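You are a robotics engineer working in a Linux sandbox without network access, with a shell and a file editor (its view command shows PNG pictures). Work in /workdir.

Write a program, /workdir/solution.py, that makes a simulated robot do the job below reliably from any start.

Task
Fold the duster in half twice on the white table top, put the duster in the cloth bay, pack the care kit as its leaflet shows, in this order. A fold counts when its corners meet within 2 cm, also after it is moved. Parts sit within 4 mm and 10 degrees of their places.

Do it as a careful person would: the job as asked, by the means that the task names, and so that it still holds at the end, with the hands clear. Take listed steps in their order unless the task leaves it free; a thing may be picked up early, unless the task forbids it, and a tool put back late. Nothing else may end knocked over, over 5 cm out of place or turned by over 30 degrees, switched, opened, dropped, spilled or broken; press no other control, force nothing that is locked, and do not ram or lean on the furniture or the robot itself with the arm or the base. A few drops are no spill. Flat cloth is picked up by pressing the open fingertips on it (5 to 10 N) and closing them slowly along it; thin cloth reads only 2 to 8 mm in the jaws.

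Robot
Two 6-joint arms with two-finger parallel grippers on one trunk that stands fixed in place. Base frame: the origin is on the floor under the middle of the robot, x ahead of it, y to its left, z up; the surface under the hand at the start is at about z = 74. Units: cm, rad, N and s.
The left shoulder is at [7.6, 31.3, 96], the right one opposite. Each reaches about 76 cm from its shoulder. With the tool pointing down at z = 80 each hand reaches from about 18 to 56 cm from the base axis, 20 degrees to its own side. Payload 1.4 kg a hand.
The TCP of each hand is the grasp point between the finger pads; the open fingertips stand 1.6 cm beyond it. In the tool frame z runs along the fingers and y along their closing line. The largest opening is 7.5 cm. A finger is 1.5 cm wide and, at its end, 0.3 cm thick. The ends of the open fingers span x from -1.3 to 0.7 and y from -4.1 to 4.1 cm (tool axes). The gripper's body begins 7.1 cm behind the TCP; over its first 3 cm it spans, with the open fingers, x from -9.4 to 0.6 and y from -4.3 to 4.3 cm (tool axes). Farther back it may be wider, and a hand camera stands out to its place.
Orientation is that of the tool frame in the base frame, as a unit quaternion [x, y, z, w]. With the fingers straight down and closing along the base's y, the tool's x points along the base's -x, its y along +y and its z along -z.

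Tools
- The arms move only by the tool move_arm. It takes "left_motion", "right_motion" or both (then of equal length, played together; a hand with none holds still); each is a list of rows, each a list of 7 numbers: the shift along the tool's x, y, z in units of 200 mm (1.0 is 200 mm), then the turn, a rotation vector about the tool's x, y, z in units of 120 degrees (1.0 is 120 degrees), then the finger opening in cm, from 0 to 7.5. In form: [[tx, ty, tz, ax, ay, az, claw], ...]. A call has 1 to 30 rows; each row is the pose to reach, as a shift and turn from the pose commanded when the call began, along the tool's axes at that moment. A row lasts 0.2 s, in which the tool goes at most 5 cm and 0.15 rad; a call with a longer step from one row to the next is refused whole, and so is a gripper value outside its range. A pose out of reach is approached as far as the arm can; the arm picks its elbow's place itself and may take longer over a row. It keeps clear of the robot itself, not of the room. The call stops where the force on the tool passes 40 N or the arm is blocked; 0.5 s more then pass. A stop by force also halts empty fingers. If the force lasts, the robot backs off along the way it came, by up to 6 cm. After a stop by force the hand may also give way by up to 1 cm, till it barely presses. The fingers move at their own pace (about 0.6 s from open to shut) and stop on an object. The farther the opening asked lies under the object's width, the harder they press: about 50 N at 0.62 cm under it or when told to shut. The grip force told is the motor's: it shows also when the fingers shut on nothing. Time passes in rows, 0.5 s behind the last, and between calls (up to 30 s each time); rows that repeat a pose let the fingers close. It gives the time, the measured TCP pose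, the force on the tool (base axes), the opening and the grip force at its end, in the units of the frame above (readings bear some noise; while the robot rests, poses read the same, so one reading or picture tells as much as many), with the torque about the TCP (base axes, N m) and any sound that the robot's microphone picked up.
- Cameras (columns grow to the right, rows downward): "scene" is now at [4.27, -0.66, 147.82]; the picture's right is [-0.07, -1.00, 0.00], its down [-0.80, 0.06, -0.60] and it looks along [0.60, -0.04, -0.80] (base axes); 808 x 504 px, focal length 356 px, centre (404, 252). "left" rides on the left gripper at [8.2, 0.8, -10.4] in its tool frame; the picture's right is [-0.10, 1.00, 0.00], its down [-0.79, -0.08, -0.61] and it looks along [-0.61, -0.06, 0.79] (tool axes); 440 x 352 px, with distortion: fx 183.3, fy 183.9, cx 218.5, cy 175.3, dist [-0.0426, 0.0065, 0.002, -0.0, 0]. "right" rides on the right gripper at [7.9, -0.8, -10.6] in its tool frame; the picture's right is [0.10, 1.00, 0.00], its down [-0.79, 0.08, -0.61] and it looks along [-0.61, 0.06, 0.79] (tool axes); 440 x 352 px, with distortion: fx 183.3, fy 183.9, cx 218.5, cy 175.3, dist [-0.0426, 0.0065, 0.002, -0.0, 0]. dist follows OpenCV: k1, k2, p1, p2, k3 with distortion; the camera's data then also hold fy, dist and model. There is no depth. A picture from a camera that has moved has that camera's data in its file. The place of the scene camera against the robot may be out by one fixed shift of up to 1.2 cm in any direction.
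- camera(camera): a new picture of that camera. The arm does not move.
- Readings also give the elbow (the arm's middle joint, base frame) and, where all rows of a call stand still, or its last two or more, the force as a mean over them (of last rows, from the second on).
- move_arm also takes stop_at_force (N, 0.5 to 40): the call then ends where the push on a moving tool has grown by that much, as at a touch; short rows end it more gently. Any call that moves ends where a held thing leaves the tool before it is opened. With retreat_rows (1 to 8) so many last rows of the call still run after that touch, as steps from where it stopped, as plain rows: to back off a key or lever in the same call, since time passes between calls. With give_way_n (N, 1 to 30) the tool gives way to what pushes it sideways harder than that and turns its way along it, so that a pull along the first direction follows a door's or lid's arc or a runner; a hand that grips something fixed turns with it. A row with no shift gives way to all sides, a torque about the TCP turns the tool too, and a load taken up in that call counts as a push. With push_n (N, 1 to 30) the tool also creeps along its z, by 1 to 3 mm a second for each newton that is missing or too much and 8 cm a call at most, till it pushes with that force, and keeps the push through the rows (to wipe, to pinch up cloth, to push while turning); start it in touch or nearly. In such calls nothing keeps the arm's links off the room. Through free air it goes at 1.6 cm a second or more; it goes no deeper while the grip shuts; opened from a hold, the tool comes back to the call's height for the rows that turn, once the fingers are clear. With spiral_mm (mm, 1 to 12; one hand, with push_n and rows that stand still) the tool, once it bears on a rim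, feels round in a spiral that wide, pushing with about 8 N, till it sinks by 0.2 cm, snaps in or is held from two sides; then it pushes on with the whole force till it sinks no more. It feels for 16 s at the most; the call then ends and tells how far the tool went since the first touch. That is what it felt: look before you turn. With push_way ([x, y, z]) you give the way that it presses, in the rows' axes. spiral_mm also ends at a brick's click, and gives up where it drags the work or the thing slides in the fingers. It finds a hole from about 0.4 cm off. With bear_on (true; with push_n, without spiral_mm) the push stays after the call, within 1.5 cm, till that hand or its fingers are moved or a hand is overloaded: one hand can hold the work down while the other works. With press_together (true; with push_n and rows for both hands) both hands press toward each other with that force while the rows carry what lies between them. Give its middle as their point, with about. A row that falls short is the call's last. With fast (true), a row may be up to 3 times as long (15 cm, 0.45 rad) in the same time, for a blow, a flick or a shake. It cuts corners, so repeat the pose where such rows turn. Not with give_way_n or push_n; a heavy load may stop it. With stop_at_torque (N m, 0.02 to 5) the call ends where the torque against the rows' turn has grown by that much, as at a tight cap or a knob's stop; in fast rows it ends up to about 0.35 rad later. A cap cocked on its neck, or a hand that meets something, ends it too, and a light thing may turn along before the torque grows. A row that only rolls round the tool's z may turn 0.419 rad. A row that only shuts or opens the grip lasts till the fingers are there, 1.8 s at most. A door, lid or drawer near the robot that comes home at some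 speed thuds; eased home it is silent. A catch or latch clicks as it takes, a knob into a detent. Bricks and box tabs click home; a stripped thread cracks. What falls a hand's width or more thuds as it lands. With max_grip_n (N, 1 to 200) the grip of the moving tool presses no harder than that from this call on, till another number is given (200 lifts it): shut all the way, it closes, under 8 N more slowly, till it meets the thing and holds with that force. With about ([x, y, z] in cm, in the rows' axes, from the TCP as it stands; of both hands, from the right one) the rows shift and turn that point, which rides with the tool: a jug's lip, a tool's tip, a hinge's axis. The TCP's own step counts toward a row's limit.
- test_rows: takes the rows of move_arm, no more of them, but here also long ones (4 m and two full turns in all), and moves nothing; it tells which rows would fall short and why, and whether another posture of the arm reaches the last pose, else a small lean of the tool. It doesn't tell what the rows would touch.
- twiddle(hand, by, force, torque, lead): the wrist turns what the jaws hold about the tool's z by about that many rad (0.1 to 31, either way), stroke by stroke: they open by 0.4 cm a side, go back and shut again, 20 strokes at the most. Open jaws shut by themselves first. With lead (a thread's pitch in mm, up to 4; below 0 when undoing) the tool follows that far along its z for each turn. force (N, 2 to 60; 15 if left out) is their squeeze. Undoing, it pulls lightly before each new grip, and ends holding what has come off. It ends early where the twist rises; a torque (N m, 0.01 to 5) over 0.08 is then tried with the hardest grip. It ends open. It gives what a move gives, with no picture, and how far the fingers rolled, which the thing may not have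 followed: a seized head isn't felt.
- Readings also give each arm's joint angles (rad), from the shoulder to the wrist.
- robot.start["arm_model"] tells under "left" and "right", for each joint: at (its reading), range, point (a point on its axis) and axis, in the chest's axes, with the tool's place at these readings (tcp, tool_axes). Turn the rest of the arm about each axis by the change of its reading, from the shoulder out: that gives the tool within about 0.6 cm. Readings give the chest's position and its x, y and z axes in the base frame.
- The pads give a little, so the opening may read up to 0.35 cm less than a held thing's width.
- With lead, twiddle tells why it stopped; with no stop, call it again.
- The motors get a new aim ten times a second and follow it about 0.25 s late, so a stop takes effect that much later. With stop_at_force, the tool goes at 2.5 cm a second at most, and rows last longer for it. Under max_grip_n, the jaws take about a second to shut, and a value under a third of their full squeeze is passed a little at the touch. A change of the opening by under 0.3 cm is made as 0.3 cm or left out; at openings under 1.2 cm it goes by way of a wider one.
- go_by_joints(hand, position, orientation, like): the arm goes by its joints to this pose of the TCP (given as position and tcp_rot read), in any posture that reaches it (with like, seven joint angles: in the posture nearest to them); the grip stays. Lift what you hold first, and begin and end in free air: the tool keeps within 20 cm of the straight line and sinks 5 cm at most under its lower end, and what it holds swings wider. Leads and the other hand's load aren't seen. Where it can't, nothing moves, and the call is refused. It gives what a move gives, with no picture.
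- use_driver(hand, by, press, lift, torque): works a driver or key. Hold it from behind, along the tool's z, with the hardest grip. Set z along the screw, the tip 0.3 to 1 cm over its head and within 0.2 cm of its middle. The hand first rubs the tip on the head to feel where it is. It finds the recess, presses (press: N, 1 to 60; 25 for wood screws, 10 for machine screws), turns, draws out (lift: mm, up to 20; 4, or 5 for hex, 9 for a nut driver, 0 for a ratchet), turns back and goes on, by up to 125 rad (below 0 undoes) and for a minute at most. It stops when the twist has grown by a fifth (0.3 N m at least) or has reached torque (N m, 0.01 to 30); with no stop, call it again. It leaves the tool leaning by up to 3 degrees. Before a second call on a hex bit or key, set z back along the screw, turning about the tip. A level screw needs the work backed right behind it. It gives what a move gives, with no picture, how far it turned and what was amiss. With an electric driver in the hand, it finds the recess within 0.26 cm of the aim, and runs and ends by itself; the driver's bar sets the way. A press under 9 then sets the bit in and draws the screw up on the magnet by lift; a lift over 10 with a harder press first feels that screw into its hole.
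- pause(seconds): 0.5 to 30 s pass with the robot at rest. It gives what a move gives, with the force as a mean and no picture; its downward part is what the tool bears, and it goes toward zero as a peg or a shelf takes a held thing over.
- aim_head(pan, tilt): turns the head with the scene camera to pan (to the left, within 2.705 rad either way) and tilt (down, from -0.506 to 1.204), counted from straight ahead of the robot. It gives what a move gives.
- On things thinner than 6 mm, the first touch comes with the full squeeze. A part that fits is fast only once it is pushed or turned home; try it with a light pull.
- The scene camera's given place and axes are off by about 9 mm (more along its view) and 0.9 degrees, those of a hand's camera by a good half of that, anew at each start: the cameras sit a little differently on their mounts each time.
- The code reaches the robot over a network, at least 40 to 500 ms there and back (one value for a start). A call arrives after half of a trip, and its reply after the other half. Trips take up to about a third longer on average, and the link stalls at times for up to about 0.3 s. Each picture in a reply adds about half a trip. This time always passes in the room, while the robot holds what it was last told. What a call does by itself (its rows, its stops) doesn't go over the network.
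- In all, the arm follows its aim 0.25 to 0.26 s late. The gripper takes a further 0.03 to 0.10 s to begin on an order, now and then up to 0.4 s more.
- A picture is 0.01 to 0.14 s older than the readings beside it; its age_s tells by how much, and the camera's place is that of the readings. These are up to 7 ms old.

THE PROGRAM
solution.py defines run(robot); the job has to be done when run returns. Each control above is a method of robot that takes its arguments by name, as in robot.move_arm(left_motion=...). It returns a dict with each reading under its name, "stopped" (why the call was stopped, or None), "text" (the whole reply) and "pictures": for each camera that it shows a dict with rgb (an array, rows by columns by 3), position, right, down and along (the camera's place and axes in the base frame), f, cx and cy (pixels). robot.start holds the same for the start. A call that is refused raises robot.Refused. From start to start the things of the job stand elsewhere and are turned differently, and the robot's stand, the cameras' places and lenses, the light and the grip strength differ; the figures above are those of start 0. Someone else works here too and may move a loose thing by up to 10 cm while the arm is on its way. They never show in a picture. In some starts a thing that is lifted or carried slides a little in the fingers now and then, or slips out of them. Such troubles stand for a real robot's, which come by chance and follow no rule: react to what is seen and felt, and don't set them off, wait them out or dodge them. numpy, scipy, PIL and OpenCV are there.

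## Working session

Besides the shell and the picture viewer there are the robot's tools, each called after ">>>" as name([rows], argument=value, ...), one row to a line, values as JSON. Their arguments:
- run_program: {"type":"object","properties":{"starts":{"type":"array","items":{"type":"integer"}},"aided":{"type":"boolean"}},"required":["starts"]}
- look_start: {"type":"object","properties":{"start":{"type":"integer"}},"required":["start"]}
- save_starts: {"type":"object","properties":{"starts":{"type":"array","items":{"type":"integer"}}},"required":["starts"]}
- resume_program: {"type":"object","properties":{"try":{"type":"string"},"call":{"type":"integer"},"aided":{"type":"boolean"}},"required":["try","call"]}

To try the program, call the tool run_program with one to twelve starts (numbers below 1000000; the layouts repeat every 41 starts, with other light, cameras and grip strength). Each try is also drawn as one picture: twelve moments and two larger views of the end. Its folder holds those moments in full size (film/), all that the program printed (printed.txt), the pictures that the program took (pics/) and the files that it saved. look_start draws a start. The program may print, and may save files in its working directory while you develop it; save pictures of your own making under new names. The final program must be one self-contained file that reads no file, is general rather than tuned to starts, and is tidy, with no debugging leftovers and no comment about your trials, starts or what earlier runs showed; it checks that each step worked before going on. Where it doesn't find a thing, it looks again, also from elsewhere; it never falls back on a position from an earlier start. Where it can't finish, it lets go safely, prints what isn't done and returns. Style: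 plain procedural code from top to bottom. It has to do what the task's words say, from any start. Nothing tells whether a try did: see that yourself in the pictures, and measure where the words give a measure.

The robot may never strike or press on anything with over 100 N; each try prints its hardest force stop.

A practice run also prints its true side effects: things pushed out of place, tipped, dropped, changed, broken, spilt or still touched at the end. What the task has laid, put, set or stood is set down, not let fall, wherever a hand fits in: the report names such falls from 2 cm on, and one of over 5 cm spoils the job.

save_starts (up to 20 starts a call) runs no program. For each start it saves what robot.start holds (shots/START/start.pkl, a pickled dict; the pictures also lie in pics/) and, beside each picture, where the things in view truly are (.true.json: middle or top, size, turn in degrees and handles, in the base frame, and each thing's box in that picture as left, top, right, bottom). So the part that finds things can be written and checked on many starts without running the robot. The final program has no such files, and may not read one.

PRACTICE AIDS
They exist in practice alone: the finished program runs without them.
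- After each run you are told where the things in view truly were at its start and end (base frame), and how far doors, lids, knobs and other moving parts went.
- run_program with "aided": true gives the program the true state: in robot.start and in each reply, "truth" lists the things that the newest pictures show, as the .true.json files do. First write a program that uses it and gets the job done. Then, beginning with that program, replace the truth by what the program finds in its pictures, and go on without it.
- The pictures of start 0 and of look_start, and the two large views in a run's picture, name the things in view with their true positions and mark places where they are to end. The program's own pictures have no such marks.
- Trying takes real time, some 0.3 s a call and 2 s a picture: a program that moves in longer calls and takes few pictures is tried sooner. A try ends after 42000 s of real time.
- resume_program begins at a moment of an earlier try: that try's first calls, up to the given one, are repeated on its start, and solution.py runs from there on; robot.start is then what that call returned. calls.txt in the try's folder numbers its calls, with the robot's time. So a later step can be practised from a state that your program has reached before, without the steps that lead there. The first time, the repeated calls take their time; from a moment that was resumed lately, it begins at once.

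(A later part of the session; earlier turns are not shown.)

```bash
cd /workdir/dev && sed -n 1,420p e_cloth.py
```

```text
# ---------------------------------------------------------------- seeing the duster

CLOTH = 28.8
CLOTH_Z = TABLE_Z + 0.15
SPACING = 0.25


def cloth_mask(view, pale=False):
    """Which pixels show the orange duster. Seen at a flat angle it is pale; against the caddy's card it must not be."""
    view = leaving_out(view, [placed(PARTS[name]["edges"][0], pose) for name, pose in S["parts"].items()])
    caddy = np.vstack([placed(CADDY["edges"][0] * [1, 1, up], S["caddy"]) for up in (0, 1)])
    off_caddy = leaving_out(view, [caddy])["free"] > 0
    red, yellow, _ = np.moveaxis(cv2.GaussianBlur(view["tones"], (0, 0), 0.6), -1, 0)
    core = (red > 0.26) & (red < 0.72) & (yellow > np.where(off_caddy, 0.3 if pale else 0.52, 0.6))
    core = cv2.dilate(cv2.morphologyEx(np.uint8(core), cv2.MORPH_OPEN, np.ones((2, 2))), np.ones((5, 5)))
    return core * (red + yellow > np.where(off_caddy, 0.45 if pale else 0.55, 0.9)) * view["free"]


def cloth_outline(view):
    """The duster's outline on the table, anticlockwise in even steps; or None."""
    x, y = (middle + np.arange(-half, half, 0.125) for middle, half in zip(S["table"], TABLE_HALF + 2))
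    places = np.stack(np.broadcast_arrays(x, y[:, None], CLOTH_Z), -1)
    covered = sample(np.float32(cloth_mask(view)), project(view, places), 0)
    contours = cv2.findContours(np.uint8(cv2.GaussianBlur(covered, (0, 0), 1.0) > 0.45), cv2.RETR_EXTERNAL,
                                cv2.CHAIN_APPROX_NONE)[0]
    largest = max(contours, key=cv2.contourArea, default=None)
    if largest is None or cv2.contourArea(largest) < 12 * 64:
        return None
    points = places[largest[:, 0, 1], largest[:, 0, 0], :2]
    points = points if cv2.contourArea(largest, oriented=True) > 0 else points[::-1]
    points = sum(np.roll(points, shift, 0) for shift in (-1, 0, 1)) / 3
    way = np.append(0, np.cumsum(np.linalg.norm(np.diff(points, axis=0), axis=1)))
    return np.stack([np.interp(np.arange(0, way[-1], SPACING), way, column) for column in points.T], 1)


def area_of(outline):
    return cv2.contourArea(np.float32(outline))


def see_cloth(tag=""):
    """The duster's outline from the head; if it does not show there, from the hands that are free."""
    view = look("scene")
    outline = cloth_outline(view)
    top(tag, view, outline)  # DEV
    for hand in SIDE:
        if outline is None and not any(map(has_cloth, SIDE)):
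            views = overviews(at(S["zone"] + [8, 20 * SIDE[hand]], TABLE_Z), hand)
            outlines = [cloth_outline(view) for view in views]
            outline = max((one for one in outlines if one is not None), key=area_of, default=None)
    if outline is None:
        raise Failed("the duster is not to be found")
    return outline


def line_of(points):
    """The line through these points: a point on it, its direction, and their mean distance from it."""
    _, sizes, axes = np.linalg.svd(points - points.mean(0), full_matrices=False)
    return points.mean(0), axes[0] * np.sign(axes[0] @ (points[-1] - points[0])), sizes[1] / math.sqrt(len(points))


def leg_of(outline, corner, way, first, last):
    """The outline between two distances from a corner, anticlockwise (way 1) or clockwise."""
    return outline[(corner["index"] + int(way) * np.arange(round(first / SPACING), round(last / SPACING))) % len(outline)]


def corner_at(outline, index, first, last):
    """The corner at this point of the outline, judged by its legs between two distances from there: its tip, the way
    into the cloth, and a flaw below 1 if it is square. Legs that begin farther off pass over a dog-ear."""
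    corner = {"index": index, "tip": outline[index], "legs": last}
    (a, along_a, rough_a), (b, along_b, rough_b) = (line_of(leg_of(outline, corner, way, first, last)) for way in (1, -1))
    angle = wrap(angle_of(along_b) - angle_of(along_a))
    corner["inward"] = heading(angle_of(along_a) + angle % (2 * math.pi) / 2)
    if not 0.6 < angle < 2.5:
        return dict(corner, flaw=9.0)
    crossing = a + along_a * np.linalg.solve(np.column_stack([along_a, -along_b]), b - a)[0]
    blunt = max(0.0, norm(crossing - corner["tip"]) - first + 0.55)
    flaw = norm([(angle - math.pi / 2) / 0.5, max(rough_a, rough_b) / 0.25, blunt / 0.9, 0.6 * (first > 1)])
    tip = corner["tip"] + (crossing - corner["tip"]) * (flaw < 1) * (1.0 if first > 1 else 0.5)
    return dict(corner, tip=tip, flaw=flaw, ear=math.sqrt(2) * np.linalg.norm(outline - tip, axis=1).min())


def corners_of(outline):
    """The corners at all points where the outline sticks out."""
    ahead, behind = np.roll(outline, -8, 0) - outline, outline - np.roll(outline, 8, 0)
    bend = np.arctan2(behind[:, 0] * ahead[:, 1] - behind[:, 1] * ahead[:, 0], (ahead * behind).sum(1))
    sharpest = np.max([np.roll(bend, shift) for shift in range(-7, 8)], 0)
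    legs = [(0.75, 4.75), (2.75, 7.0)] + [(5.5, 11.0)] * (openness(outline) > 0.76)
    return [min((corner_at(outline, i, *leg) for leg in legs), key=lambda corner: corner["flaw"])
            for i in np.nonzero((bend == sharpest) & (bend > 0.6))[0]]


def corner_in(view, corner, reach, z=CLOTH_Z):
    """Fits a right angle to the duster in a close picture, within reach of this corner. Gives it, or None."""
    legs = corner.get("legs", 4.75)
    steps = np.arange(-reach - legs - 1.5, reach + legs + 1.5, 0.1)
    pixels = project(view, np.stack(np.broadcast_arrays(corner["tip"][0] + steps, corner["tip"][1] + steps[:, None], z), -1))
    free = sample(view["free"], pixels, 0)
    inside = cv2.GaussianBlur((2 * sample(np.float32(cloth_mask(view, True)), pixels, 0) - 1) * free, (0, 0), 2.0)
    shifts, best = grid((-reach, -reach), (reach, reach), 0.1), (0.55, None)
    lengths, depths = np.repeat(np.linspace(0.18, 0.95, 13) * legs, 6), np.tile(np.linspace(-0.75, 0.75, 6), 13)
    for turn in np.linspace(-8, 8, 13) / legs ** 2:
        a, b = (heading(angle_of(corner["inward"]) + turn + side * math.pi / 4) for side in (1, -1))
        probes = np.vstack([np.outer(lengths, a) + np.outer(depths, b), np.outer(lengths, b) + np.outer(depths, a)])
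        scores = (sample(inside, (shifts[:, None] + probes - steps[0]) / 0.1) * np.tile(np.sign(depths), 2)).mean(1)
        scores -= 0.02 * np.linalg.norm(shifts, axis=1) + 0.05 * abs(turn)
        if scores.max() > best[0]:
            shift = shifts[scores.argmax()]
            blunt = sample(inside, (shift + np.array([[1.1, 1.1], [1.7, 0.5], [0.5, 1.7]]) @ [a, b] - steps[0]) / 0.1).mean() < 0
            best = (scores.max(), dict(corner, tip=corner["tip"] + shift, inward=unit(a + b), blunt=blunt, fit=scores.max()))
    found = best[1] or corner  # DEV
    keep(view, view["name"] + "_corner", [at(found["tip"] + 3 * k * heading(angle_of(found["inward"]) + s * math.pi / 4), z) for k in (0, 1) for s in (1, -1)])  # DEV
    print("corner", view["name"], "%.2f" % best[0], corner["tip"], found["tip"] - corner["tip"], "%.2f" % wrap(angle_of(found["inward"]) - angle_of(corner["inward"])), near_corner(found["tip"]), "BLUNT" * int(found.get("blunt", 0)))  # DEV
    return best[1]


def rectangle_of(outline):
    """The rectangle round an outline: its middle, its long side's heading (ahead or to the right), length and width."""
    middle, sizes, angle = cv2.minAreaRect(np.float32(outline))
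    angle = wrap(math.radians(angle + 90 * (sizes[1] > sizes[0])) + math.pi / 4, math.pi) - math.pi / 4
    return np.array(middle), angle, max(sizes), min(sizes)


def openness(outline):
    return area_of(outline) / CLOTH ** 2


# ---------------------------------------------------------------- holding the duster

# A scoop has one fingertip on the table this far outside an edge, and the other on the cloth this far inside it.
OUTSIDE, DEEP = 1.2, 4.0
# The hands scoop an edge this far in from its corners, and pinch a corner this far from its tip.
INSET, OFF_TIP = 1.5, 2.7
# Held by a hem, the duster hangs this long. One layer reads less than TWO_LAYERS between the fingers.
HANGS, TWO_LAYERS = 25.8, 0.26
# Laying an end down, the fingers trail by this angle and stop this far short of its place.
TRAIL, HELD = 0.65, 2.3
# The hands keep an edge taut by drawing this much apart.
TAUT = 0.6


class LostHold(Exception):
    """The duster is not in the fingers as it should be."""


def has_cloth(hand):
    return S["grip"][hand] < 0.5 and gap(hand) > max(0.07, S["grip"][hand] + 0.03)


def tip_of(hand):
    return placed(TIP, S["pose"][hand])


def between_hands():
    return (tip_of("left") - tip_of("right"))[:2]


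def holding(hand, spot, height, R, towards=None):
    """The pose with the fingertips at this height over spot, leaning outwards as far as the reach needs."""
    tip = at(spot, S["felt table"][hand] + height)
    axis = at(left_of(heading(bearing(hand, spot)) if towards is None else towards), 0)
    for lean in np.arange(0, 1.2, 0.025):
        leant = rot(-lean * axis) @ R
        if margin(hand, tip - leant @ TIP, leant, slice(1, 4)) > 0.1:
            break
    return tip - leant @ TIP, leant


def pitch_for(span):
    """How far two hands that face each other lean apart, with their fingertips this far from each other."""
    return max(0.22, 1.12 - 0.045 * span)


def facing(end, ahead, span, stations):
    """The ways of both hands, facing each other across a line that runs ahead to end, through stations: how far
    short of that end, how high, and how much the fingers trail."""
    along = left_of(ahead)
    return {hand: [holding(hand, end + side * span / 2 * along - short * ahead, height,
                           rot(at(along * sum(trail), 0)) @ tool(angle_of(-side * along), pitch_for(span)), ahead)
                   for short, height, *trail in stations] for hand, side in SIDE.items()}


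def abreast(stations, span):
    """The same over the zone, through stations (how far from its near end, how high)."""
    return facing(S["zone"], heading(0), span, [(-x, height) for x, height in stations])


def in_caddy_frame(spots):
    return (spots - S["caddy"][0][:2]) @ S["caddy"][1][:2, :2]


def level_at(spot):
    """How high over the table the duster rests at this spot."""
    x, y = in_caddy_frame(spot)
    if abs(x) > CADDY_HALF[0] or abs(y) > CADDY_HALF[1]:
        return 0.0
    return FLOOR_Z if x > BAY_X - BAY_HALF else FOAM_Z


def cloth_obstacles():
    """What a hand has to keep off when it reaches for the duster, which may lie on the caddy or in its bay."""
    things = obstacles(("duster", "caddy", "bay"))
    pieces = [(-11, 0, 6.35, 11, FOAM_Z - 0.6)] + [(BAY_X + 10.8 * x, 10.8 * y, 0.5 + 10.5 * abs(y), 0.5 + 10.5 * abs(x), RIM_Z)
                                                   for x, y in ((1, 0), (-1, 0), (0, 1), (0, -1))]
    for k, (x, y, half_x, half_y, height) in enumerate(pieces):
        things[k] = (chain(S["caddy"], (np.array([x, y, 0]), np.eye(3))), np.array([half_x, half_y, height]), False)
    return things


def pinching(hand, spot, yaws, pitch):
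    """The first pose with both fingertips on spot, closing across one of yaws and clear of everything; or None."""
    things = cloth_obstacles()
    for yaw in yaws:
        for lean in sorted(pitch + np.arange(-0.7, 0.6, 0.1), key=lambda lean: abs(lean - pitch - 0.01)):
            R = tool(yaw, lean)
            pose = (at(spot, TABLE_Z + level_at(spot) + 0.7 * abs(math.sin(lean))) - R @ TIP, R)
            if -0.55 < lean < 0.75 and min(margin(hand, *raised(pose, up)) for up in (0, 5)) > 0.08 and \
                    clearance(placed(hand_points(5.5), raised(pose, 0.3)), things) > 0.6 and has_room(hand, pose):
                return pose
    return None


def hold_at(hand, spot, yaws, pitch, opening=DEEP + OUTSIDE, corner=None, still=(0, 0)):
    """A plan for a pinch, or None if the hand cannot get there. The hand's camera will aim it by the corner. The
    finger on the side that still points to keeps its place while they close."""
    pose = pinching(hand, spot, yaws, pitch)
    return pose and {"pose": pose, "spot": spot, "yaws": np.array(yaws), "pitch": pitch, "opening": opening,
                     "corner": corner, "still": np.array(still)}


def corner_hold(hand, corner, way, pitch, inset, depth, outside=OUTSIDE):
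    """The plan for pinching the edge that leaves a corner anticlockwise (way 1) or clockwise: inset along that edge,
    with one fingertip at this depth inside it and the other one outside."""
    along, inward = (heading(angle_of(corner["inward"]) + side * way * math.pi / 4) for side in (-1, 1))
    return hold_at(hand, corner["tip"] + along * inset + inward * (depth - outside) / 2,
                   angle_of(along) + np.array([0, 0.25, -0.25]), pitch, depth + outside, corner, inward * (outside > 0))


def fit_together(holds):
    """Whether both hands can take their holds, and the poses a little higher, without meeting each other."""
    if not all(holds.values()):
        return False
    poses = {hand: holds[hand]["pose"] for hand in SIDE}
    clouds = [placed(hand_points(5.5), pose) for pose in poses.values()]
    nearer = 0.5 * unit(poses["right"][0] - poses["left"][0]) - [0, 1.2, 0]
    places = {hand: [poses[hand][0] + nearer * side * inward + UP * up
                     for inward, up in ((-6, 14), (1, 14), (1, 9), (1, 5), (1, 0.5))] for hand, side in SIDE.items()}
    ways = {hand: [(p, reachable_pose(hand, p, wrist_angles(hand, *poses[hand]))) for p in places[hand]] for hand in SIDE}
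    return cKDTree(clouds[0]).query(clouds[1])[0].min() > 2.5 and accepted(ways)


def approach(goals):
    """Takes the empty hands over everything to these poses; one after the other if they meet on the way."""
    ways = {hand: way_over(hand, goal) for hand, goal in goals.items()}
    if not travel({hand: way[:1] * (max(map(len, ways.values())) - len(way)) + way for hand, way in ways.items()}):
        withdraw([hand for hand in SIDE if not has_cloth(hand)])
        if not all(go_over(hand, goal) for hand, goal in sorted(goals.items(), key=lambda pair: -pair[1][0][0])):
            raise LostHold


def press(frames, force, **options):
    """Runs the rows with the fingertips pressed on what lies under them."""
    down = np.mean([R.T @ -UP for _, R, _ in frames[0].values()], 0)
    return play(frames, push_n=force, push_way=[float(v) for v in unit(down)], **options)


def give_of(hand, pose):
    """How far a pressed arm gives: outwards, and along its fingers."""
    return 0.018 * (pose[0] - BASE[hand])[:2] + 1.3 * pose[1][:2, 2]


def bear_evenly(poses, force):
    """Presses the open fingertips down at these poses and rolls the hands till both tips bear alike."""
    shifts = {hand: -give_of(hand, pose) for hand, pose in poses.items()}
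    turns = {hand: at(0.025 * left_of(heading(bearing(hand, p))), 0) for hand, (p, R) in poses.items()}
    gains, levers = {hand: 0.02 for hand in poses}, {hand: 0.0 for hand in poses}
    for rows in (7, 3, 3, 3, 3, 3):
        press([{hand: (S["aim"][hand][0] + at(shifts[hand] * share, -0.04 * (k + 1)),
                       rot(turns[hand] * share) @ S["aim"][hand][1], S["grip"][hand]) for hand in poses}
               for k, share in enumerate(np.linspace(0, 1, rows) if rows > 3 else np.ones(rows))], force)
        bearing_well = []
        for hand, pose in poses.items():
            axis = unit(np.cross(pose[1][:, 1], UP))
            twist, load = axis @ S["last"][hand + "_wrist_torque"], S["last"][hand + "_ft_force"][2]
            lever = np.clip(100 * twist / max(load, 3.0) / (S["grip"][hand] / 2), -1, 1)
            gains[hand] *= 0.55 if lever * levers[hand] < -0.1 else 1.0
            shifts[hand], turns[hand] = 0.5 * (placed(TIP, pose) - tip_of(hand))[:2], gains[hand] * lever * axis
            levers[hand] = lever
            bearing_well.append(abs(lever) < 0.45 and load > 0.7 * force)
            print("   bear", hand, "%.2f" % lever, load, -2 * shifts[hand])  # DEV
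        if all(bearing_well):
            break
    for hand, pose in poses.items():
        S["felt table"][hand] = TABLE_Z + np.clip((tip_of(hand) - placed(TIP, pose))[2] - 0.1, -0.7, 0.7)


def pinch(holds, force, lead):
    """Pinches up the cloth as planned and lifts it a little. The soft arms are told to go inwards by lead beforehand."""
    poses, openings = ({hand: hold[key] for hand, hold in holds.items()} for key in ("pose", "opening"))
    if not play(rows_through([{hand: (*raised(pose, up), openings[hand]) for hand, pose in poses.items()}
                              for up in (3.0, 1.2, 0.8)], 3.0)):
        raise LostHold
    behind = {hand: np.clip(S["aim"][hand][0] - S["pose"][hand][0], -0.8, 0.8) for hand in poses}
    play([{hand: (p + behind[hand] * [1, 1, 0.5] + UP * 0.5, R, openings[hand]) for hand, (p, R) in poses.items()}] * 2)
    bear_evenly(poses, force)
    down = {hand: tip_of(hand) - placed(TIP, pose) for hand, pose in poses.items()}  # DEV
    for _ in range(3):
        openings = {hand: min(openings[hand], gap(hand)) * (gap(hand) > 0.5) for hand in poses}
        shares = [0] * (lead > 0) + [*np.linspace(0, 1, round(max(openings.values()) / 0.4) + 1), 1]
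        if press([{hand: (S["aim"][hand][0] + at(holds[hand]["still"] * (lead + share * opening / 2), -0.04 * (k + 1)),
                          S["aim"][hand][1], float(opening * (1 - share))) for hand, opening in openings.items()}
                  for k, share in enumerate(shares)], force):
            break
        lead = 0.0
    S["grip"].update({hand: 0.0 for hand in poses})
    got = {hand: tip_of(hand) - placed(TIP, pose) for hand, pose in poses.items()}  # DEV
    play(rows_through([{hand: (*raised(S["aim"][hand], 4.0), 0.0) for hand in poses}] * 2, 2.0))
    resync(*poses)
    if max(map(gap, poses)) > 0.5:
        set_grip(poses, [0.0] * 4)
    picture(list(poses)[0])  # DEV
    for hand in poses: print("   pinch", hand, placed(TIP, poses[hand])[:2], "open %.1f" % holds[hand]["opening"], "down", down[hand], "got", got[hand], "gap", gap(hand), near_corner3(tip_of(hand)))  # DEV


def aimed(hand, hold, layers, reach=2.5):
    """The same plan after a look with the hand's camera; None if the duster is no longer there, or its corner is
    not found where several layers are to be taken."""
    view, corner, spot = look(hand), hold["corner"], hold["spot"]
    z = CLOTH_Z + 0.1 * (layers - 1) + level_at(spot)
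    seen = corner and corner_in(view, corner, reach, z)
    if seen is None:
        pixels = project(view, np.column_stack([grid(spot - 3.5, spot + 3.5, 0.5), np.full(225, z)]))
        covered = sample(np.float32(cloth_mask(view, True)), pixels, 0).sum()
        return hold if covered >= 0.15 * sample(view["free"], pixels, 0).sum() and layers == 1 else None
    turn = wrap(angle_of(seen["inward"]) - angle_of(corner["inward"]))
    R = rot([0, 0, turn])[:2, :2]
    return hold_at(hand, seen["tip"] + R @ (spot - corner["tip"]), hold["yaws"] + turn, hold["pitch"], hold["opening"],
                   seen, R @ hold["still"]) or (hold if layers == 1 else None)


def hovering(hold):
    """The pose over a hold from which the hand's camera also sees its corner."""
    p, R = hold["pose"]
    to_corner = hold["corner"]["tip"] - hold["spot"] if hold["corner"] else np.zeros(2)
    return p + at(unit(to_corner) * max(0.3 * norm(to_corner), norm(to_corner) - 2.5), 5.0), R


def take_up(holds, force=6, layers=1):
    """The hands go to their holds and pinch up the duster; one that gets nothing tries again, reaching farther in.
    Gives the holds taken."""
    S["grip"].update({hand: hold["opening"] for hand, hold in holds.items()})
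    approach({hand: hovering(hold) for hand, hold in holds.items()})
    hands = list(holds)
    for _ in range(3):
        holds = dict(holds, **{hand: aimed(hand, holds[hand], layers) for hand in hands})
        if not all(holds.values()):
            break
        pinch({hand: holds[hand] for hand in hands}, force, 0.5 * (layers == 2))
        hands = [hand for hand in holds if not has_cloth(hand)]
        if not hands:
            return holds
        for hand in hands:
            hold, (more, steady) = holds[hand], (0.8, 0.5) if layers == 1 else (0.1 * layers, 1.0)
            holds[hand] = dict(hold, opening=min(OPEN, hold["opening"] + more), spot=hold["spot"] + more / 2 * hold["still"],
                               still=steady * hold["still"])
        play([{hand: (*hovering(holds[hand]), holds[hand]["opening"]) for hand in hands}] * 3)
    raise LostHold


def carry_cloth(ways, step=3.0):
    """Takes the hands that hold the duster along their ways. After a stop they go on if they still hold it."""
    frames = rows_through(frames_along(ways, step))
    for _ in range(4):
        if play(frames) or not all(map(has_cloth, ways)):
            break
        nearest = np.argmin([sum(norm(frame[hand][0] - S["pose"][hand][0]) for hand in ways) for frame in frames])
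        frames = frames[min(nearest + 2, len(frames) - 1):]
    if not all(has_cloth(hand) and norm(way[-1][0] - S["pose"][hand][0]) < 8 for hand, way in ways.items()):
        raise LostHold


def let_go(*hands, wide=3.0):
    """Opens the fingers close over the table and lifts them off the cloth."""
    play([{hand: (*raised(S["aim"][hand], 0.05 * k), wide * min(k, 5) / 5) for hand in hands} for k in range(1, 7)])
    travel({hand: [raised(S["aim"][hand], 7.0)] for hand in hands}, step=2.5)


def withdraw(hands=tuple(SIDE)):
    """Takes the hands up and apart, then out of the head's view."""
    ways = {}
    for hand in hands:
        p, R = S["aim"][hand]
        if abs(p[1]) < 40:
            away = p + [max(0.0, 28 - p[0]), 8 * SIDE[hand], 7 * (p[2] < 92)]
            ways[hand] = [(away, wrist_pose(hand, away, wrist_angles(hand, p, R)))]
    if ways:
        travel(ways)
    park(*hands)


def trailing_way(hand):
    """A way that lifts the duster off the table and draws it across the zone, so that its farthest corner trails."""
    side, here = SIDE[hand], tip_of(hand)[:2]
    first, last = S["zone"] + [7, -16 * side], S["zone"] + [12, 18 * side]
    way = [(here, 8 + 2 * level_at(here)), (0.6 * here + 0.4 * (S["zone"] + [12, 0]), 28), (first + [2, 6 * side], 39), (first, 39),
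           (0.9 * first + 0.1 * last, 34), (0.1 * first + 0.9 * last, 4), (last, 2)]
    return [holding(hand, spot, height, tool(-0.7 * side, 0.3)) for spot, height in way]


def lay_aside():
    """After a mishap: lays down in the zone what a hand still holds, and takes the hands away."""
    resync(*SIDE)
    holders = [hand for hand in SIDE if has_cloth(hand)]
    high = any(tip_of(hand)[2] > TABLE_Z + 8 for hand in holders)
    if len(holders) == 2 and high:
        travel(abreast([(2, 20), (20, 2)], max(11.0, norm(between_hands()) - 1)))
    empty = [hand for hand in SIDE if hand not in holders]
    S["grip"].update({hand: 3.0 for hand in empty})
    withdraw(empty)
```

```bash
cd /workdir/dev && sed -n 420,720p e_cloth.py
```

```text
    withdraw(empty)
    if len(holders) == 1 and high:
        travel({holders[0]: trailing_way(holders[0])})
    if holders:
        travel({hand: [raised(S["aim"][hand], min(0.0, TABLE_Z + level_at(tip_of(hand)[:2]) + 2 - tip_of(hand)[2]))]
                for hand in holders})
        let_go(*holders)
    withdraw()


# ---------------------------------------------------------------- spreading the duster

def hanging_stations(x):
    """Stations that lift the duster from where the hands hold it till it hangs free at x."""
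    here = (tip_of("left") + tip_of("right"))[0] / 2 - S["zone"][0]
    return [(0.85 * here + 0.15 * x, 13), (0.4 * here + 0.6 * x, 25), (x, HANGS + 4)]


def lay_out(span, length=None):
    """Lifts the duster by both hands and lays it down going away from the robot, so that its lower end trails.
    If it is not known how long it hangs, the hands first draw it taut."""
    first, last = (max(21.0 - S["zone"][0], -7), (1.5, 1.6)) if length else (-4.0, (3, 2.2))
    carry_cloth(abreast(hanging_stations(first), span))
    while span - norm(between_hands()) < 1.2 and span < 40 and not length:
        span += 2.5
        carry_cloth(abreast([(first, HANGS + 4)], span))
    if not length:
        span = norm(between_hands())
        length = HANGS - 6 * (span > 31)
    print("taut at", round(norm(between_hands()), 1), gap("left"), gap("right"))  # DEV
    # The lower end first only grazes the table, so that it trails and does not tuck under.
    graze = [(first, length + 0.8)] * 4 + [(5, length - 0.9), (9, length - 3)]
    carry_cloth(abreast(graze + [(length + last[0], last[1])], span), 2.0)
    S["trailing"] = S["zone"]


def edge_hold(hand, corner, way, pitch, top_only):
    """The plan for taking an edge at its corner, or beside a dog-ear. With both fingertips on the cloth it takes only
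    the top layer."""
    inset = corner["ear"] + 1 if corner.get("ear", 0) > 2.4 else INSET
    return corner_hold(hand, corner, way, pitch, *((inset + 0.6, 5.7, -0.5) if top_only else (inset, DEEP)))


def by_edge(outline, corners):
    """Hangs the duster by the corners of an edge that faces the robot. If it lay open, it is then folded in half;
    else it is laid out again."""
    top_only, pitch = openness(outline) < 0.6, pitch_for(norm(corners["left"]["tip"] - corners["right"]["tip"]) - 2 * INSET)
    holds = {hand: edge_hold(hand, corner, SIDE[hand], pitch, top_only) for hand, corner in corners.items()}
    if not fit_together(holds):
        return False
    top("edge", pts=[hold["spot"] for hold in holds.values()], outline=outline); print("EDGE", top_only)  # DEV
    if openness(outline) > 0.72: mark("edge%d" % _N[0])  # DEV
    seen = [hold["corner"] for hold in take_up(holds).values()]
    length, span = norm(seen[0]["tip"] - seen[1]["tip"]), norm(between_hands())
    whole = openness(outline) > 0.72 and length > CLOTH - 0.6 and span > 25 and not any(corner.get("blunt", True) for corner in seen)
    print("   edge %.2f span %.2f" % (length, span), whole, gap("left"), gap("right"))  # DEV
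    if not (whole and max(map(gap, SIDE)) < TWO_LAYERS and first_fold(span + TAUT)):
        lay_out(span, HANGS - top_only)
        smooth_far_hem()
    return True


def smooth_far_hem():
    """Lets go of the hem by which the duster was laid out, and pats its corners flat."""
    held = (tip_of("left") + tip_of("right"))[:2] / 2
    slip_off(heading(0), min(5.0, S["table"][0] + 9 - held[0]))
    far = {hand: corner_in(look(hand), corner, 2.0) for hand, corner in end_corners(held + [HELD, 0], heading(0), CLOTH).items()}
    print("SMOOTH", tr())  # DEV
    if any(far.values()):
        pat({hand: corner for hand, corner in far.items() if corner})


def turn_out(near, far, holds, mirrored):
    """The near hand takes a corner, the other one the edge beside it. They hang the duster and lay it out sideways,
    so that the corner's other edge comes to face the robot."""
    take_up(holds)
    side, span = SIDE[near], np.clip(norm(between_hands()), 17.0, 19.5)
    across, out = heading(-0.44 * side), heading(1.13 * side)
    inner = np.array([max(32.5, S["zone"][0] + 3), max(-10.0, S["table"][1] - 7) if near == "left" else 10.0])
    start, way = (inner - out * 2, out) if mirrored else (inner + out * (HANGS + 3), -out)

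    def ways(stations):
        return {near: [holding(near, spot, height, tool(angle_of(across), 0.3)) for spot, height in stations],
                far: [holding(far, spot + span * across, max(height, 3.5), tool(bearing(far, spot + span * across)))
                      for spot, height in stations]}

    carry_cloth({hand: [raised(S["aim"][hand], 8.0)] for hand in SIDE})
    carry_cloth(ways([(start + 8 * way + [2, 0], HANGS + 6), (start, HANGS + 6)]))
    stations = ((0, HANGS + 1.5), (2, HANGS - 1), (HANGS + 1, 3.5), (HANGS + 4, 0.8))
    carry_cloth(ways([(start + way * gone, height) for gone, height in stations]))
    let_go(*SIDE, wide=5.0)
    S["trailing"] = start


def by_corner(outline, corner, way):
    """Takes a square corner and the straight edge that leaves it this way round."""
    leg = leg_of(outline, corner, way, 0, 26)
    near, far = sorted(SIDE, key=lambda hand: SIDE[hand] * (leg[81] - corner["tip"])[1])
    at_corner = edge_hold(near, corner, way, 0.3, openness(outline) < 0.6)
    for k in (81, 89, 73, 95) if at_corner else ():
        spot = leg[k] + 3.0 * way * left_of(unit(leg[k + 8] - leg[k - 8]))
        holds = {near: at_corner, far: hold_at(far, spot, bearing(far, spot) + np.array([0, 0.5, -0.5, 1, -1]), 0.0)}
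        if fit_together(holds):
            top("turn", pts=[hold["spot"] for hold in holds.values()], outline=outline); print("TURN", near, way)  # DEV
            turn_out(near, far, holds, way != SIDE[near])
            return True
    return False


def end_hold(hand, end, other):
    """The plan for pinching a point that sticks out, facing the other hand's point."""
    along = other - end["tip"]
    inward = unit(end["inward"] + 0.3 * unit(along))
    return hold_at(hand, end["tip"] + OFF_TIP * inward, [angle_of(inward + weight * unit(along)) for weight in (0.5, 2, 9)],
                   pitch_for(norm(along) - 4))


def by_ends(outline, left, right):
    """Takes two points that stick out and lays the duster out between them."""
    holds = {"left": end_hold("left", left, right["tip"]), "right": end_hold("right", right, left["tip"])}
    if not fit_together(holds):
        return False
    top("ends", pts=[hold["spot"] for hold in holds.values()], outline=outline); print("ENDS")  # DEV
    take_up(holds)
    lay_out(max(norm(between_hands()) - 1, 15.0))
    let_go(*SIDE)
    return True


def by_point(outline, edge, inward):
    """One hand takes the top layer near the border and draws the duster across the zone. The other one takes the
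    corner that trails, and both lay it out."""
    for hand in sorted(SIDE, key=lambda hand: norm(edge - BASE[hand][:2]) + 15 * SIDE[hand] * inward[1]):
        hold = hold_at(hand, edge + 4.2 * inward, angle_of(inward) + np.array([0, 0.5, -0.5, math.pi, 1, -1]), 0.1, 4.6)
        if hold:
            break
    else:
        return False
    top("trail", pts=[hold["spot"]], outline=outline); print("TRAIL")  # DEV
    take_up({hand: hold})
    carry_cloth({hand: trailing_way(hand)}, 3.5)
    other, held = other_hand(hand), tip_of(hand)[:2]
    tail = max(corners_of(see_cloth("tail")), key=lambda end: norm(end["tip"] - held), default=None)
    hold = tail and norm(tail["tip"] - held) > 18 and end_hold(other, tail, held)
    if hold and gap(hand) < 0.45:
        take_up({other: hold})
        lay_out(max(norm(between_hands()) - 1, 15.0))
        let_go(*SIDE)
    else:
        let_go(hand)
        S["trailing"] = tail["tip"] if tail else S["zone"]
    return True


def near_corners(outline):
    """The corners that face the robot if the duster lies nearly square, whether they show or not; else None."""
    middle, angle, length, width = rectangle_of(outline)
    ahead = heading(wrap(angle, math.pi / 2))
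    across = np.ptp(outline @ left_of(ahead))
    if openness(outline) < 0.7 or area_of(outline) < 0.85 * length * width or abs(across - CLOTH) > 1.5:
        return None
    corners = end_corners(middle + ahead * (((outline - middle) @ ahead).min() + 0.3), -ahead, across - 0.6)
    return {hand: dict(corner, ear=math.sqrt(2) * np.linalg.norm(outline - corner["tip"], axis=1).min())
            for hand, corner in corners.items()}


def ways_to_spread(outline):
    """What the duster might be taken by: (merit, the step, its arguments)."""
    corners, middle, is_open, found = corners_of(outline), outline.mean(0), openness(outline) > 0.33, []
    for first in corners:
        from_tail, flaw = norm(first["tip"] - S["trailing"]), min(first["flaw"], 1.5)
        found.append((8 + 25 * (not is_open) + 0.5 * norm(first["tip"] - middle) - 0.2 * from_tail - 2 * flaw, by_point,
                      (first["tip"], unit(first["inward"] + unit(middle - first["tip"])))))
        for way in (1, -1):
            rough = line_of(leg_of(outline, first, way, 1, 21))[2]
            if flaw < 1 and rough < 0.55 and is_open:
                found.append((39 - 8 * flaw - 0.3 * from_tail - 10 * rough, by_corner, (first, way)))
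        for second in corners:
            between, along = first["tip"] - second["tip"], (second["index"] - first["index"]) % len(outline) * SPACING
            length, flaws = norm(between), (flaw, min(second["flaw"], 1.5))
            if unit(between)[1] > 0.5 and length > 17:
                merit = min(length, 28) - 4 * sum(flaws) - 0.3 * (first["tip"] + second["tip"] - 2 * middle)[0]
                found.append((merit - 10 * (along > length + 8 and openness(outline) > 0.6), by_ends, (first, second)))
                if max(flaws) < 1.1 and 24.5 < length < CLOTH + 1.4 and 21 < along < length + 1.5 and openness(outline) > 0.45:
                    merit = 65 if length > CLOTH - 1.2 else 40
                    found.append((merit - sum(flaws), by_edge, ({"left": first, "right": second},)))
    if near_corners(outline):
        found.append((52, by_edge, (near_corners(outline),)))
    for k in range(0, len(outline), 16):
        found.append((0.0, by_point, (outline[k - 4], left_of(unit(outline[k] - outline[k - 8])))))
    return found


def spread_more(outline, chance):
    """Makes the most promising step towards a duster that hangs by one hem; chance varies the choice."""
    def rank(way):
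        return chance * S["dice"].normal() - way[0] + 15 * (way[1] is not by_corner and way[1].__name__ == S["last step"])

    for _, step, arguments in sorted(ways_to_spread(outline), key=rank):
        if step(outline, *arguments):
            S["last step"] = step.__name__
            return
    raise Failed("the duster lies out of reach")


# ---------------------------------------------------------------- folding

# How far short of the far end, and how high, the hands pass as they lay half of the duster down and turn back over it.
FOLDING = [(1, HANGS - 0.9), (5, 23), (10.5, 20), (15, 17.3), (18.3, 14.5), (16, 11), (13, 9.2), (9.5, 6.3, 0.3 * TRAIL)]


def end_corners(end, outward, width):
    """By hand, the corners of an end of this width as they should be."""
    along = left_of(outward) * np.sign(outward[0])
    return {hand: {"tip": end + side * width / 2 * along, "inward": unit(-outward - side * along), "legs": 7.0}
            for hand, side in SIDE.items()}


def open_along(way, steps, hands=tuple(SIDE)):
    """Lets go of what was laid down going this way. The fingers on that side keep their place while the others open;
    each step gives the opening, and how far the hands have gone on and up."""
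    start, frames = {hand: S["aim"][hand] for hand in hands}, []
    for opening, ahead, up in steps:
        frames.append({})
        for hand, (p, R) in start.items():
            tip = placed(TIP, (p, R)) + R[:, 1] * np.sign(R[:2, 1] @ -way) * opening / 2 + at(way * ahead, up)
            frames[-1][hand] = (*holding(hand, tip[:2], tip[2] - S["felt table"][hand], R), opening)
    play(frames)


def slip_off(way, reach=5.0):
    """The fingers open a little as they go on, so that the hem unrolls between them and slides out."""
    steps = [(0.7, 0.6, 0)] + [(1.5, ahead, 0) for ahead in np.arange(1.4, reach, 0.67)]
    open_along(way, steps + [(1.5, reach + 0.3, 1.0), (1.5, reach + 0.3, 3.5)])


def lay_on(far, span):
    """Lays the hem that the hands hold on the far corners. Gives these as last seen."""
    ahead = -left_of(unit(far["left"]["tip"] - far["right"]["tip"]))
    for stations in ([(HELD + 3.0, 3.1, TRAIL)] * 2, [(HELD + 0.8, 1.6, TRAIL)] + [(HELD, 1.1, TRAIL)] * 2):
        ends = {hand: corner["tip"] + (S["aim"][hand][0] - S["pose"][hand][0])[:2] * [0, 1] for hand, corner in far.items()}
        carry_cloth(facing((ends["left"] + ends["right"]) / 2, ahead, span, stations), 1.2)
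        if len(stations) == 2:
            far = {hand: corner_in(look(hand), dict(corner, legs=4.75), 1.5, CLOTH_Z + 0.2) or corner for hand, corner in far.items()}
    for hand in SIDE: keep(look(hand), "down"); print("DOWN", hand, "tip-far", (tip_of(hand)[:2] - far[hand]["tip"]) @ np.array([ahead, left_of(ahead)]).T, tr() and [(np.array(c) + at(gauge(), 0) - tip_of(hand)).round(1).tolist() for c in tr()[0] if norm(c - tip_of(hand)) < 7])  # DEV
    slip_off(ahead)
    return far, ahead


def pat(corners):
    """A pinch leaves a corner curled. The shut fingertips brush these corners outwards and hold them flat."""
    def poses(inside, height):
        return {hand: holding(hand, corner["tip"] + inside * corner["inward"], levels[hand] + height, tool(-0.5 * SIDE[hand]))
                for hand, corner in corners.items()}

    def run_through(stations, step):
        play(rows_through([{hand: (*pose, 0.0) for hand, pose in poses(*station).items()} for station in stations], step))

    levels = {hand: level_at(corner["tip"]) for hand, corner in corners.items()}
    S["grip"].update({hand: 0.0 for hand in corners})
    travel({hand: [pose] for hand, pose in poses(5.5, 4.0).items()})
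    run_through([(5.5, 1.2)] + [(5.5, -0.4)] * 3, 1.0)
    levels = {hand: tip_of(hand)[2] - S["felt table"][hand] for hand in corners}
    print("   pat levels", levels, [S["last"][hand + "_ft_force"] for hand in corners])  # DEV
    run_through([(5.5, 0.9), (5.5, 0.7), (0.8, 0.6)], 0.7)
    patted("swept", corners)  # DEV
    run_through([(0.8, 1.5), (2.5, 4.0)], 1.5)
    corners = {hand: corner_in(look(hand), corner, 3.0, CLOTH_Z + level_at(corner["tip"])) or corner for hand, corner in corners.items()}
    run_through([(1.3, 2.5)] + [(0.8, -0.6)] * 15, 1.0)
    patted("held", corners)  # DEV
    run_through([(0.8, 1.0), (1.5, 4.0)], 1.5)
    patted("free", corners)  # DEV


def first_fold(span):
    """With a hem in the hands: hangs the duster, lays its lower half down towards the robot and the hem on its far
    end. Tells whether that end came to lie flat; if not, the hands still hold the duster."""
    end = np.array([max(43.0, S["zone"][0] + 14.5), max(0.5, S["zone"][1])])
    carry_cloth(abreast(hanging_stations(end[0] + 8 - S["zone"][0]), span))
    carry_cloth(facing(end, heading(0), span, [(-8, HANGS + 2)] + [(-8, HANGS + 0.8)] * 4 + FOLDING), 1.5)
    far = {hand: corner_in(look(hand), corner, 4.0) for hand, corner in end_corners(end, heading(0), CLOTH).items()}
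    between = all(far.values()) and far["left"]["tip"] - far["right"]["tip"]
    print("FAR", between, norm(between), tr())  # DEV
    if abs(norm(between) - CLOTH - 0.3) > 1.3 or min(corner["fit"] for corner in far.values()) < 0.72:
        return False
    far, ahead = lay_on(far, span)
    S["folds"] = 1
    for hand in SIDE: keep(look(hand), "laid" + hand)  # DEV
    print("LAID", strip_err(ahead))  # DEV
    pat(far)
    S["askew"] = not layers_meet(far, 1.8, 1.9)
    return True


def unfold(outline):
    """Takes the top layer of a first fold that has gone wrong and lays the duster out again."""
    middle, angle, length, width = rectangle_of(outline)
    ahead = heading(angle + math.pi / 2)
    holds = {hand: corner_hold(hand, corner, -SIDE[hand], pitch_for(length - 5), 2.5, 6.6, -2.0)
             for hand, corner in end_corners(middle + ahead * width / 2, ahead, length).items()}
    print("UNFOLD")  # DEV
```

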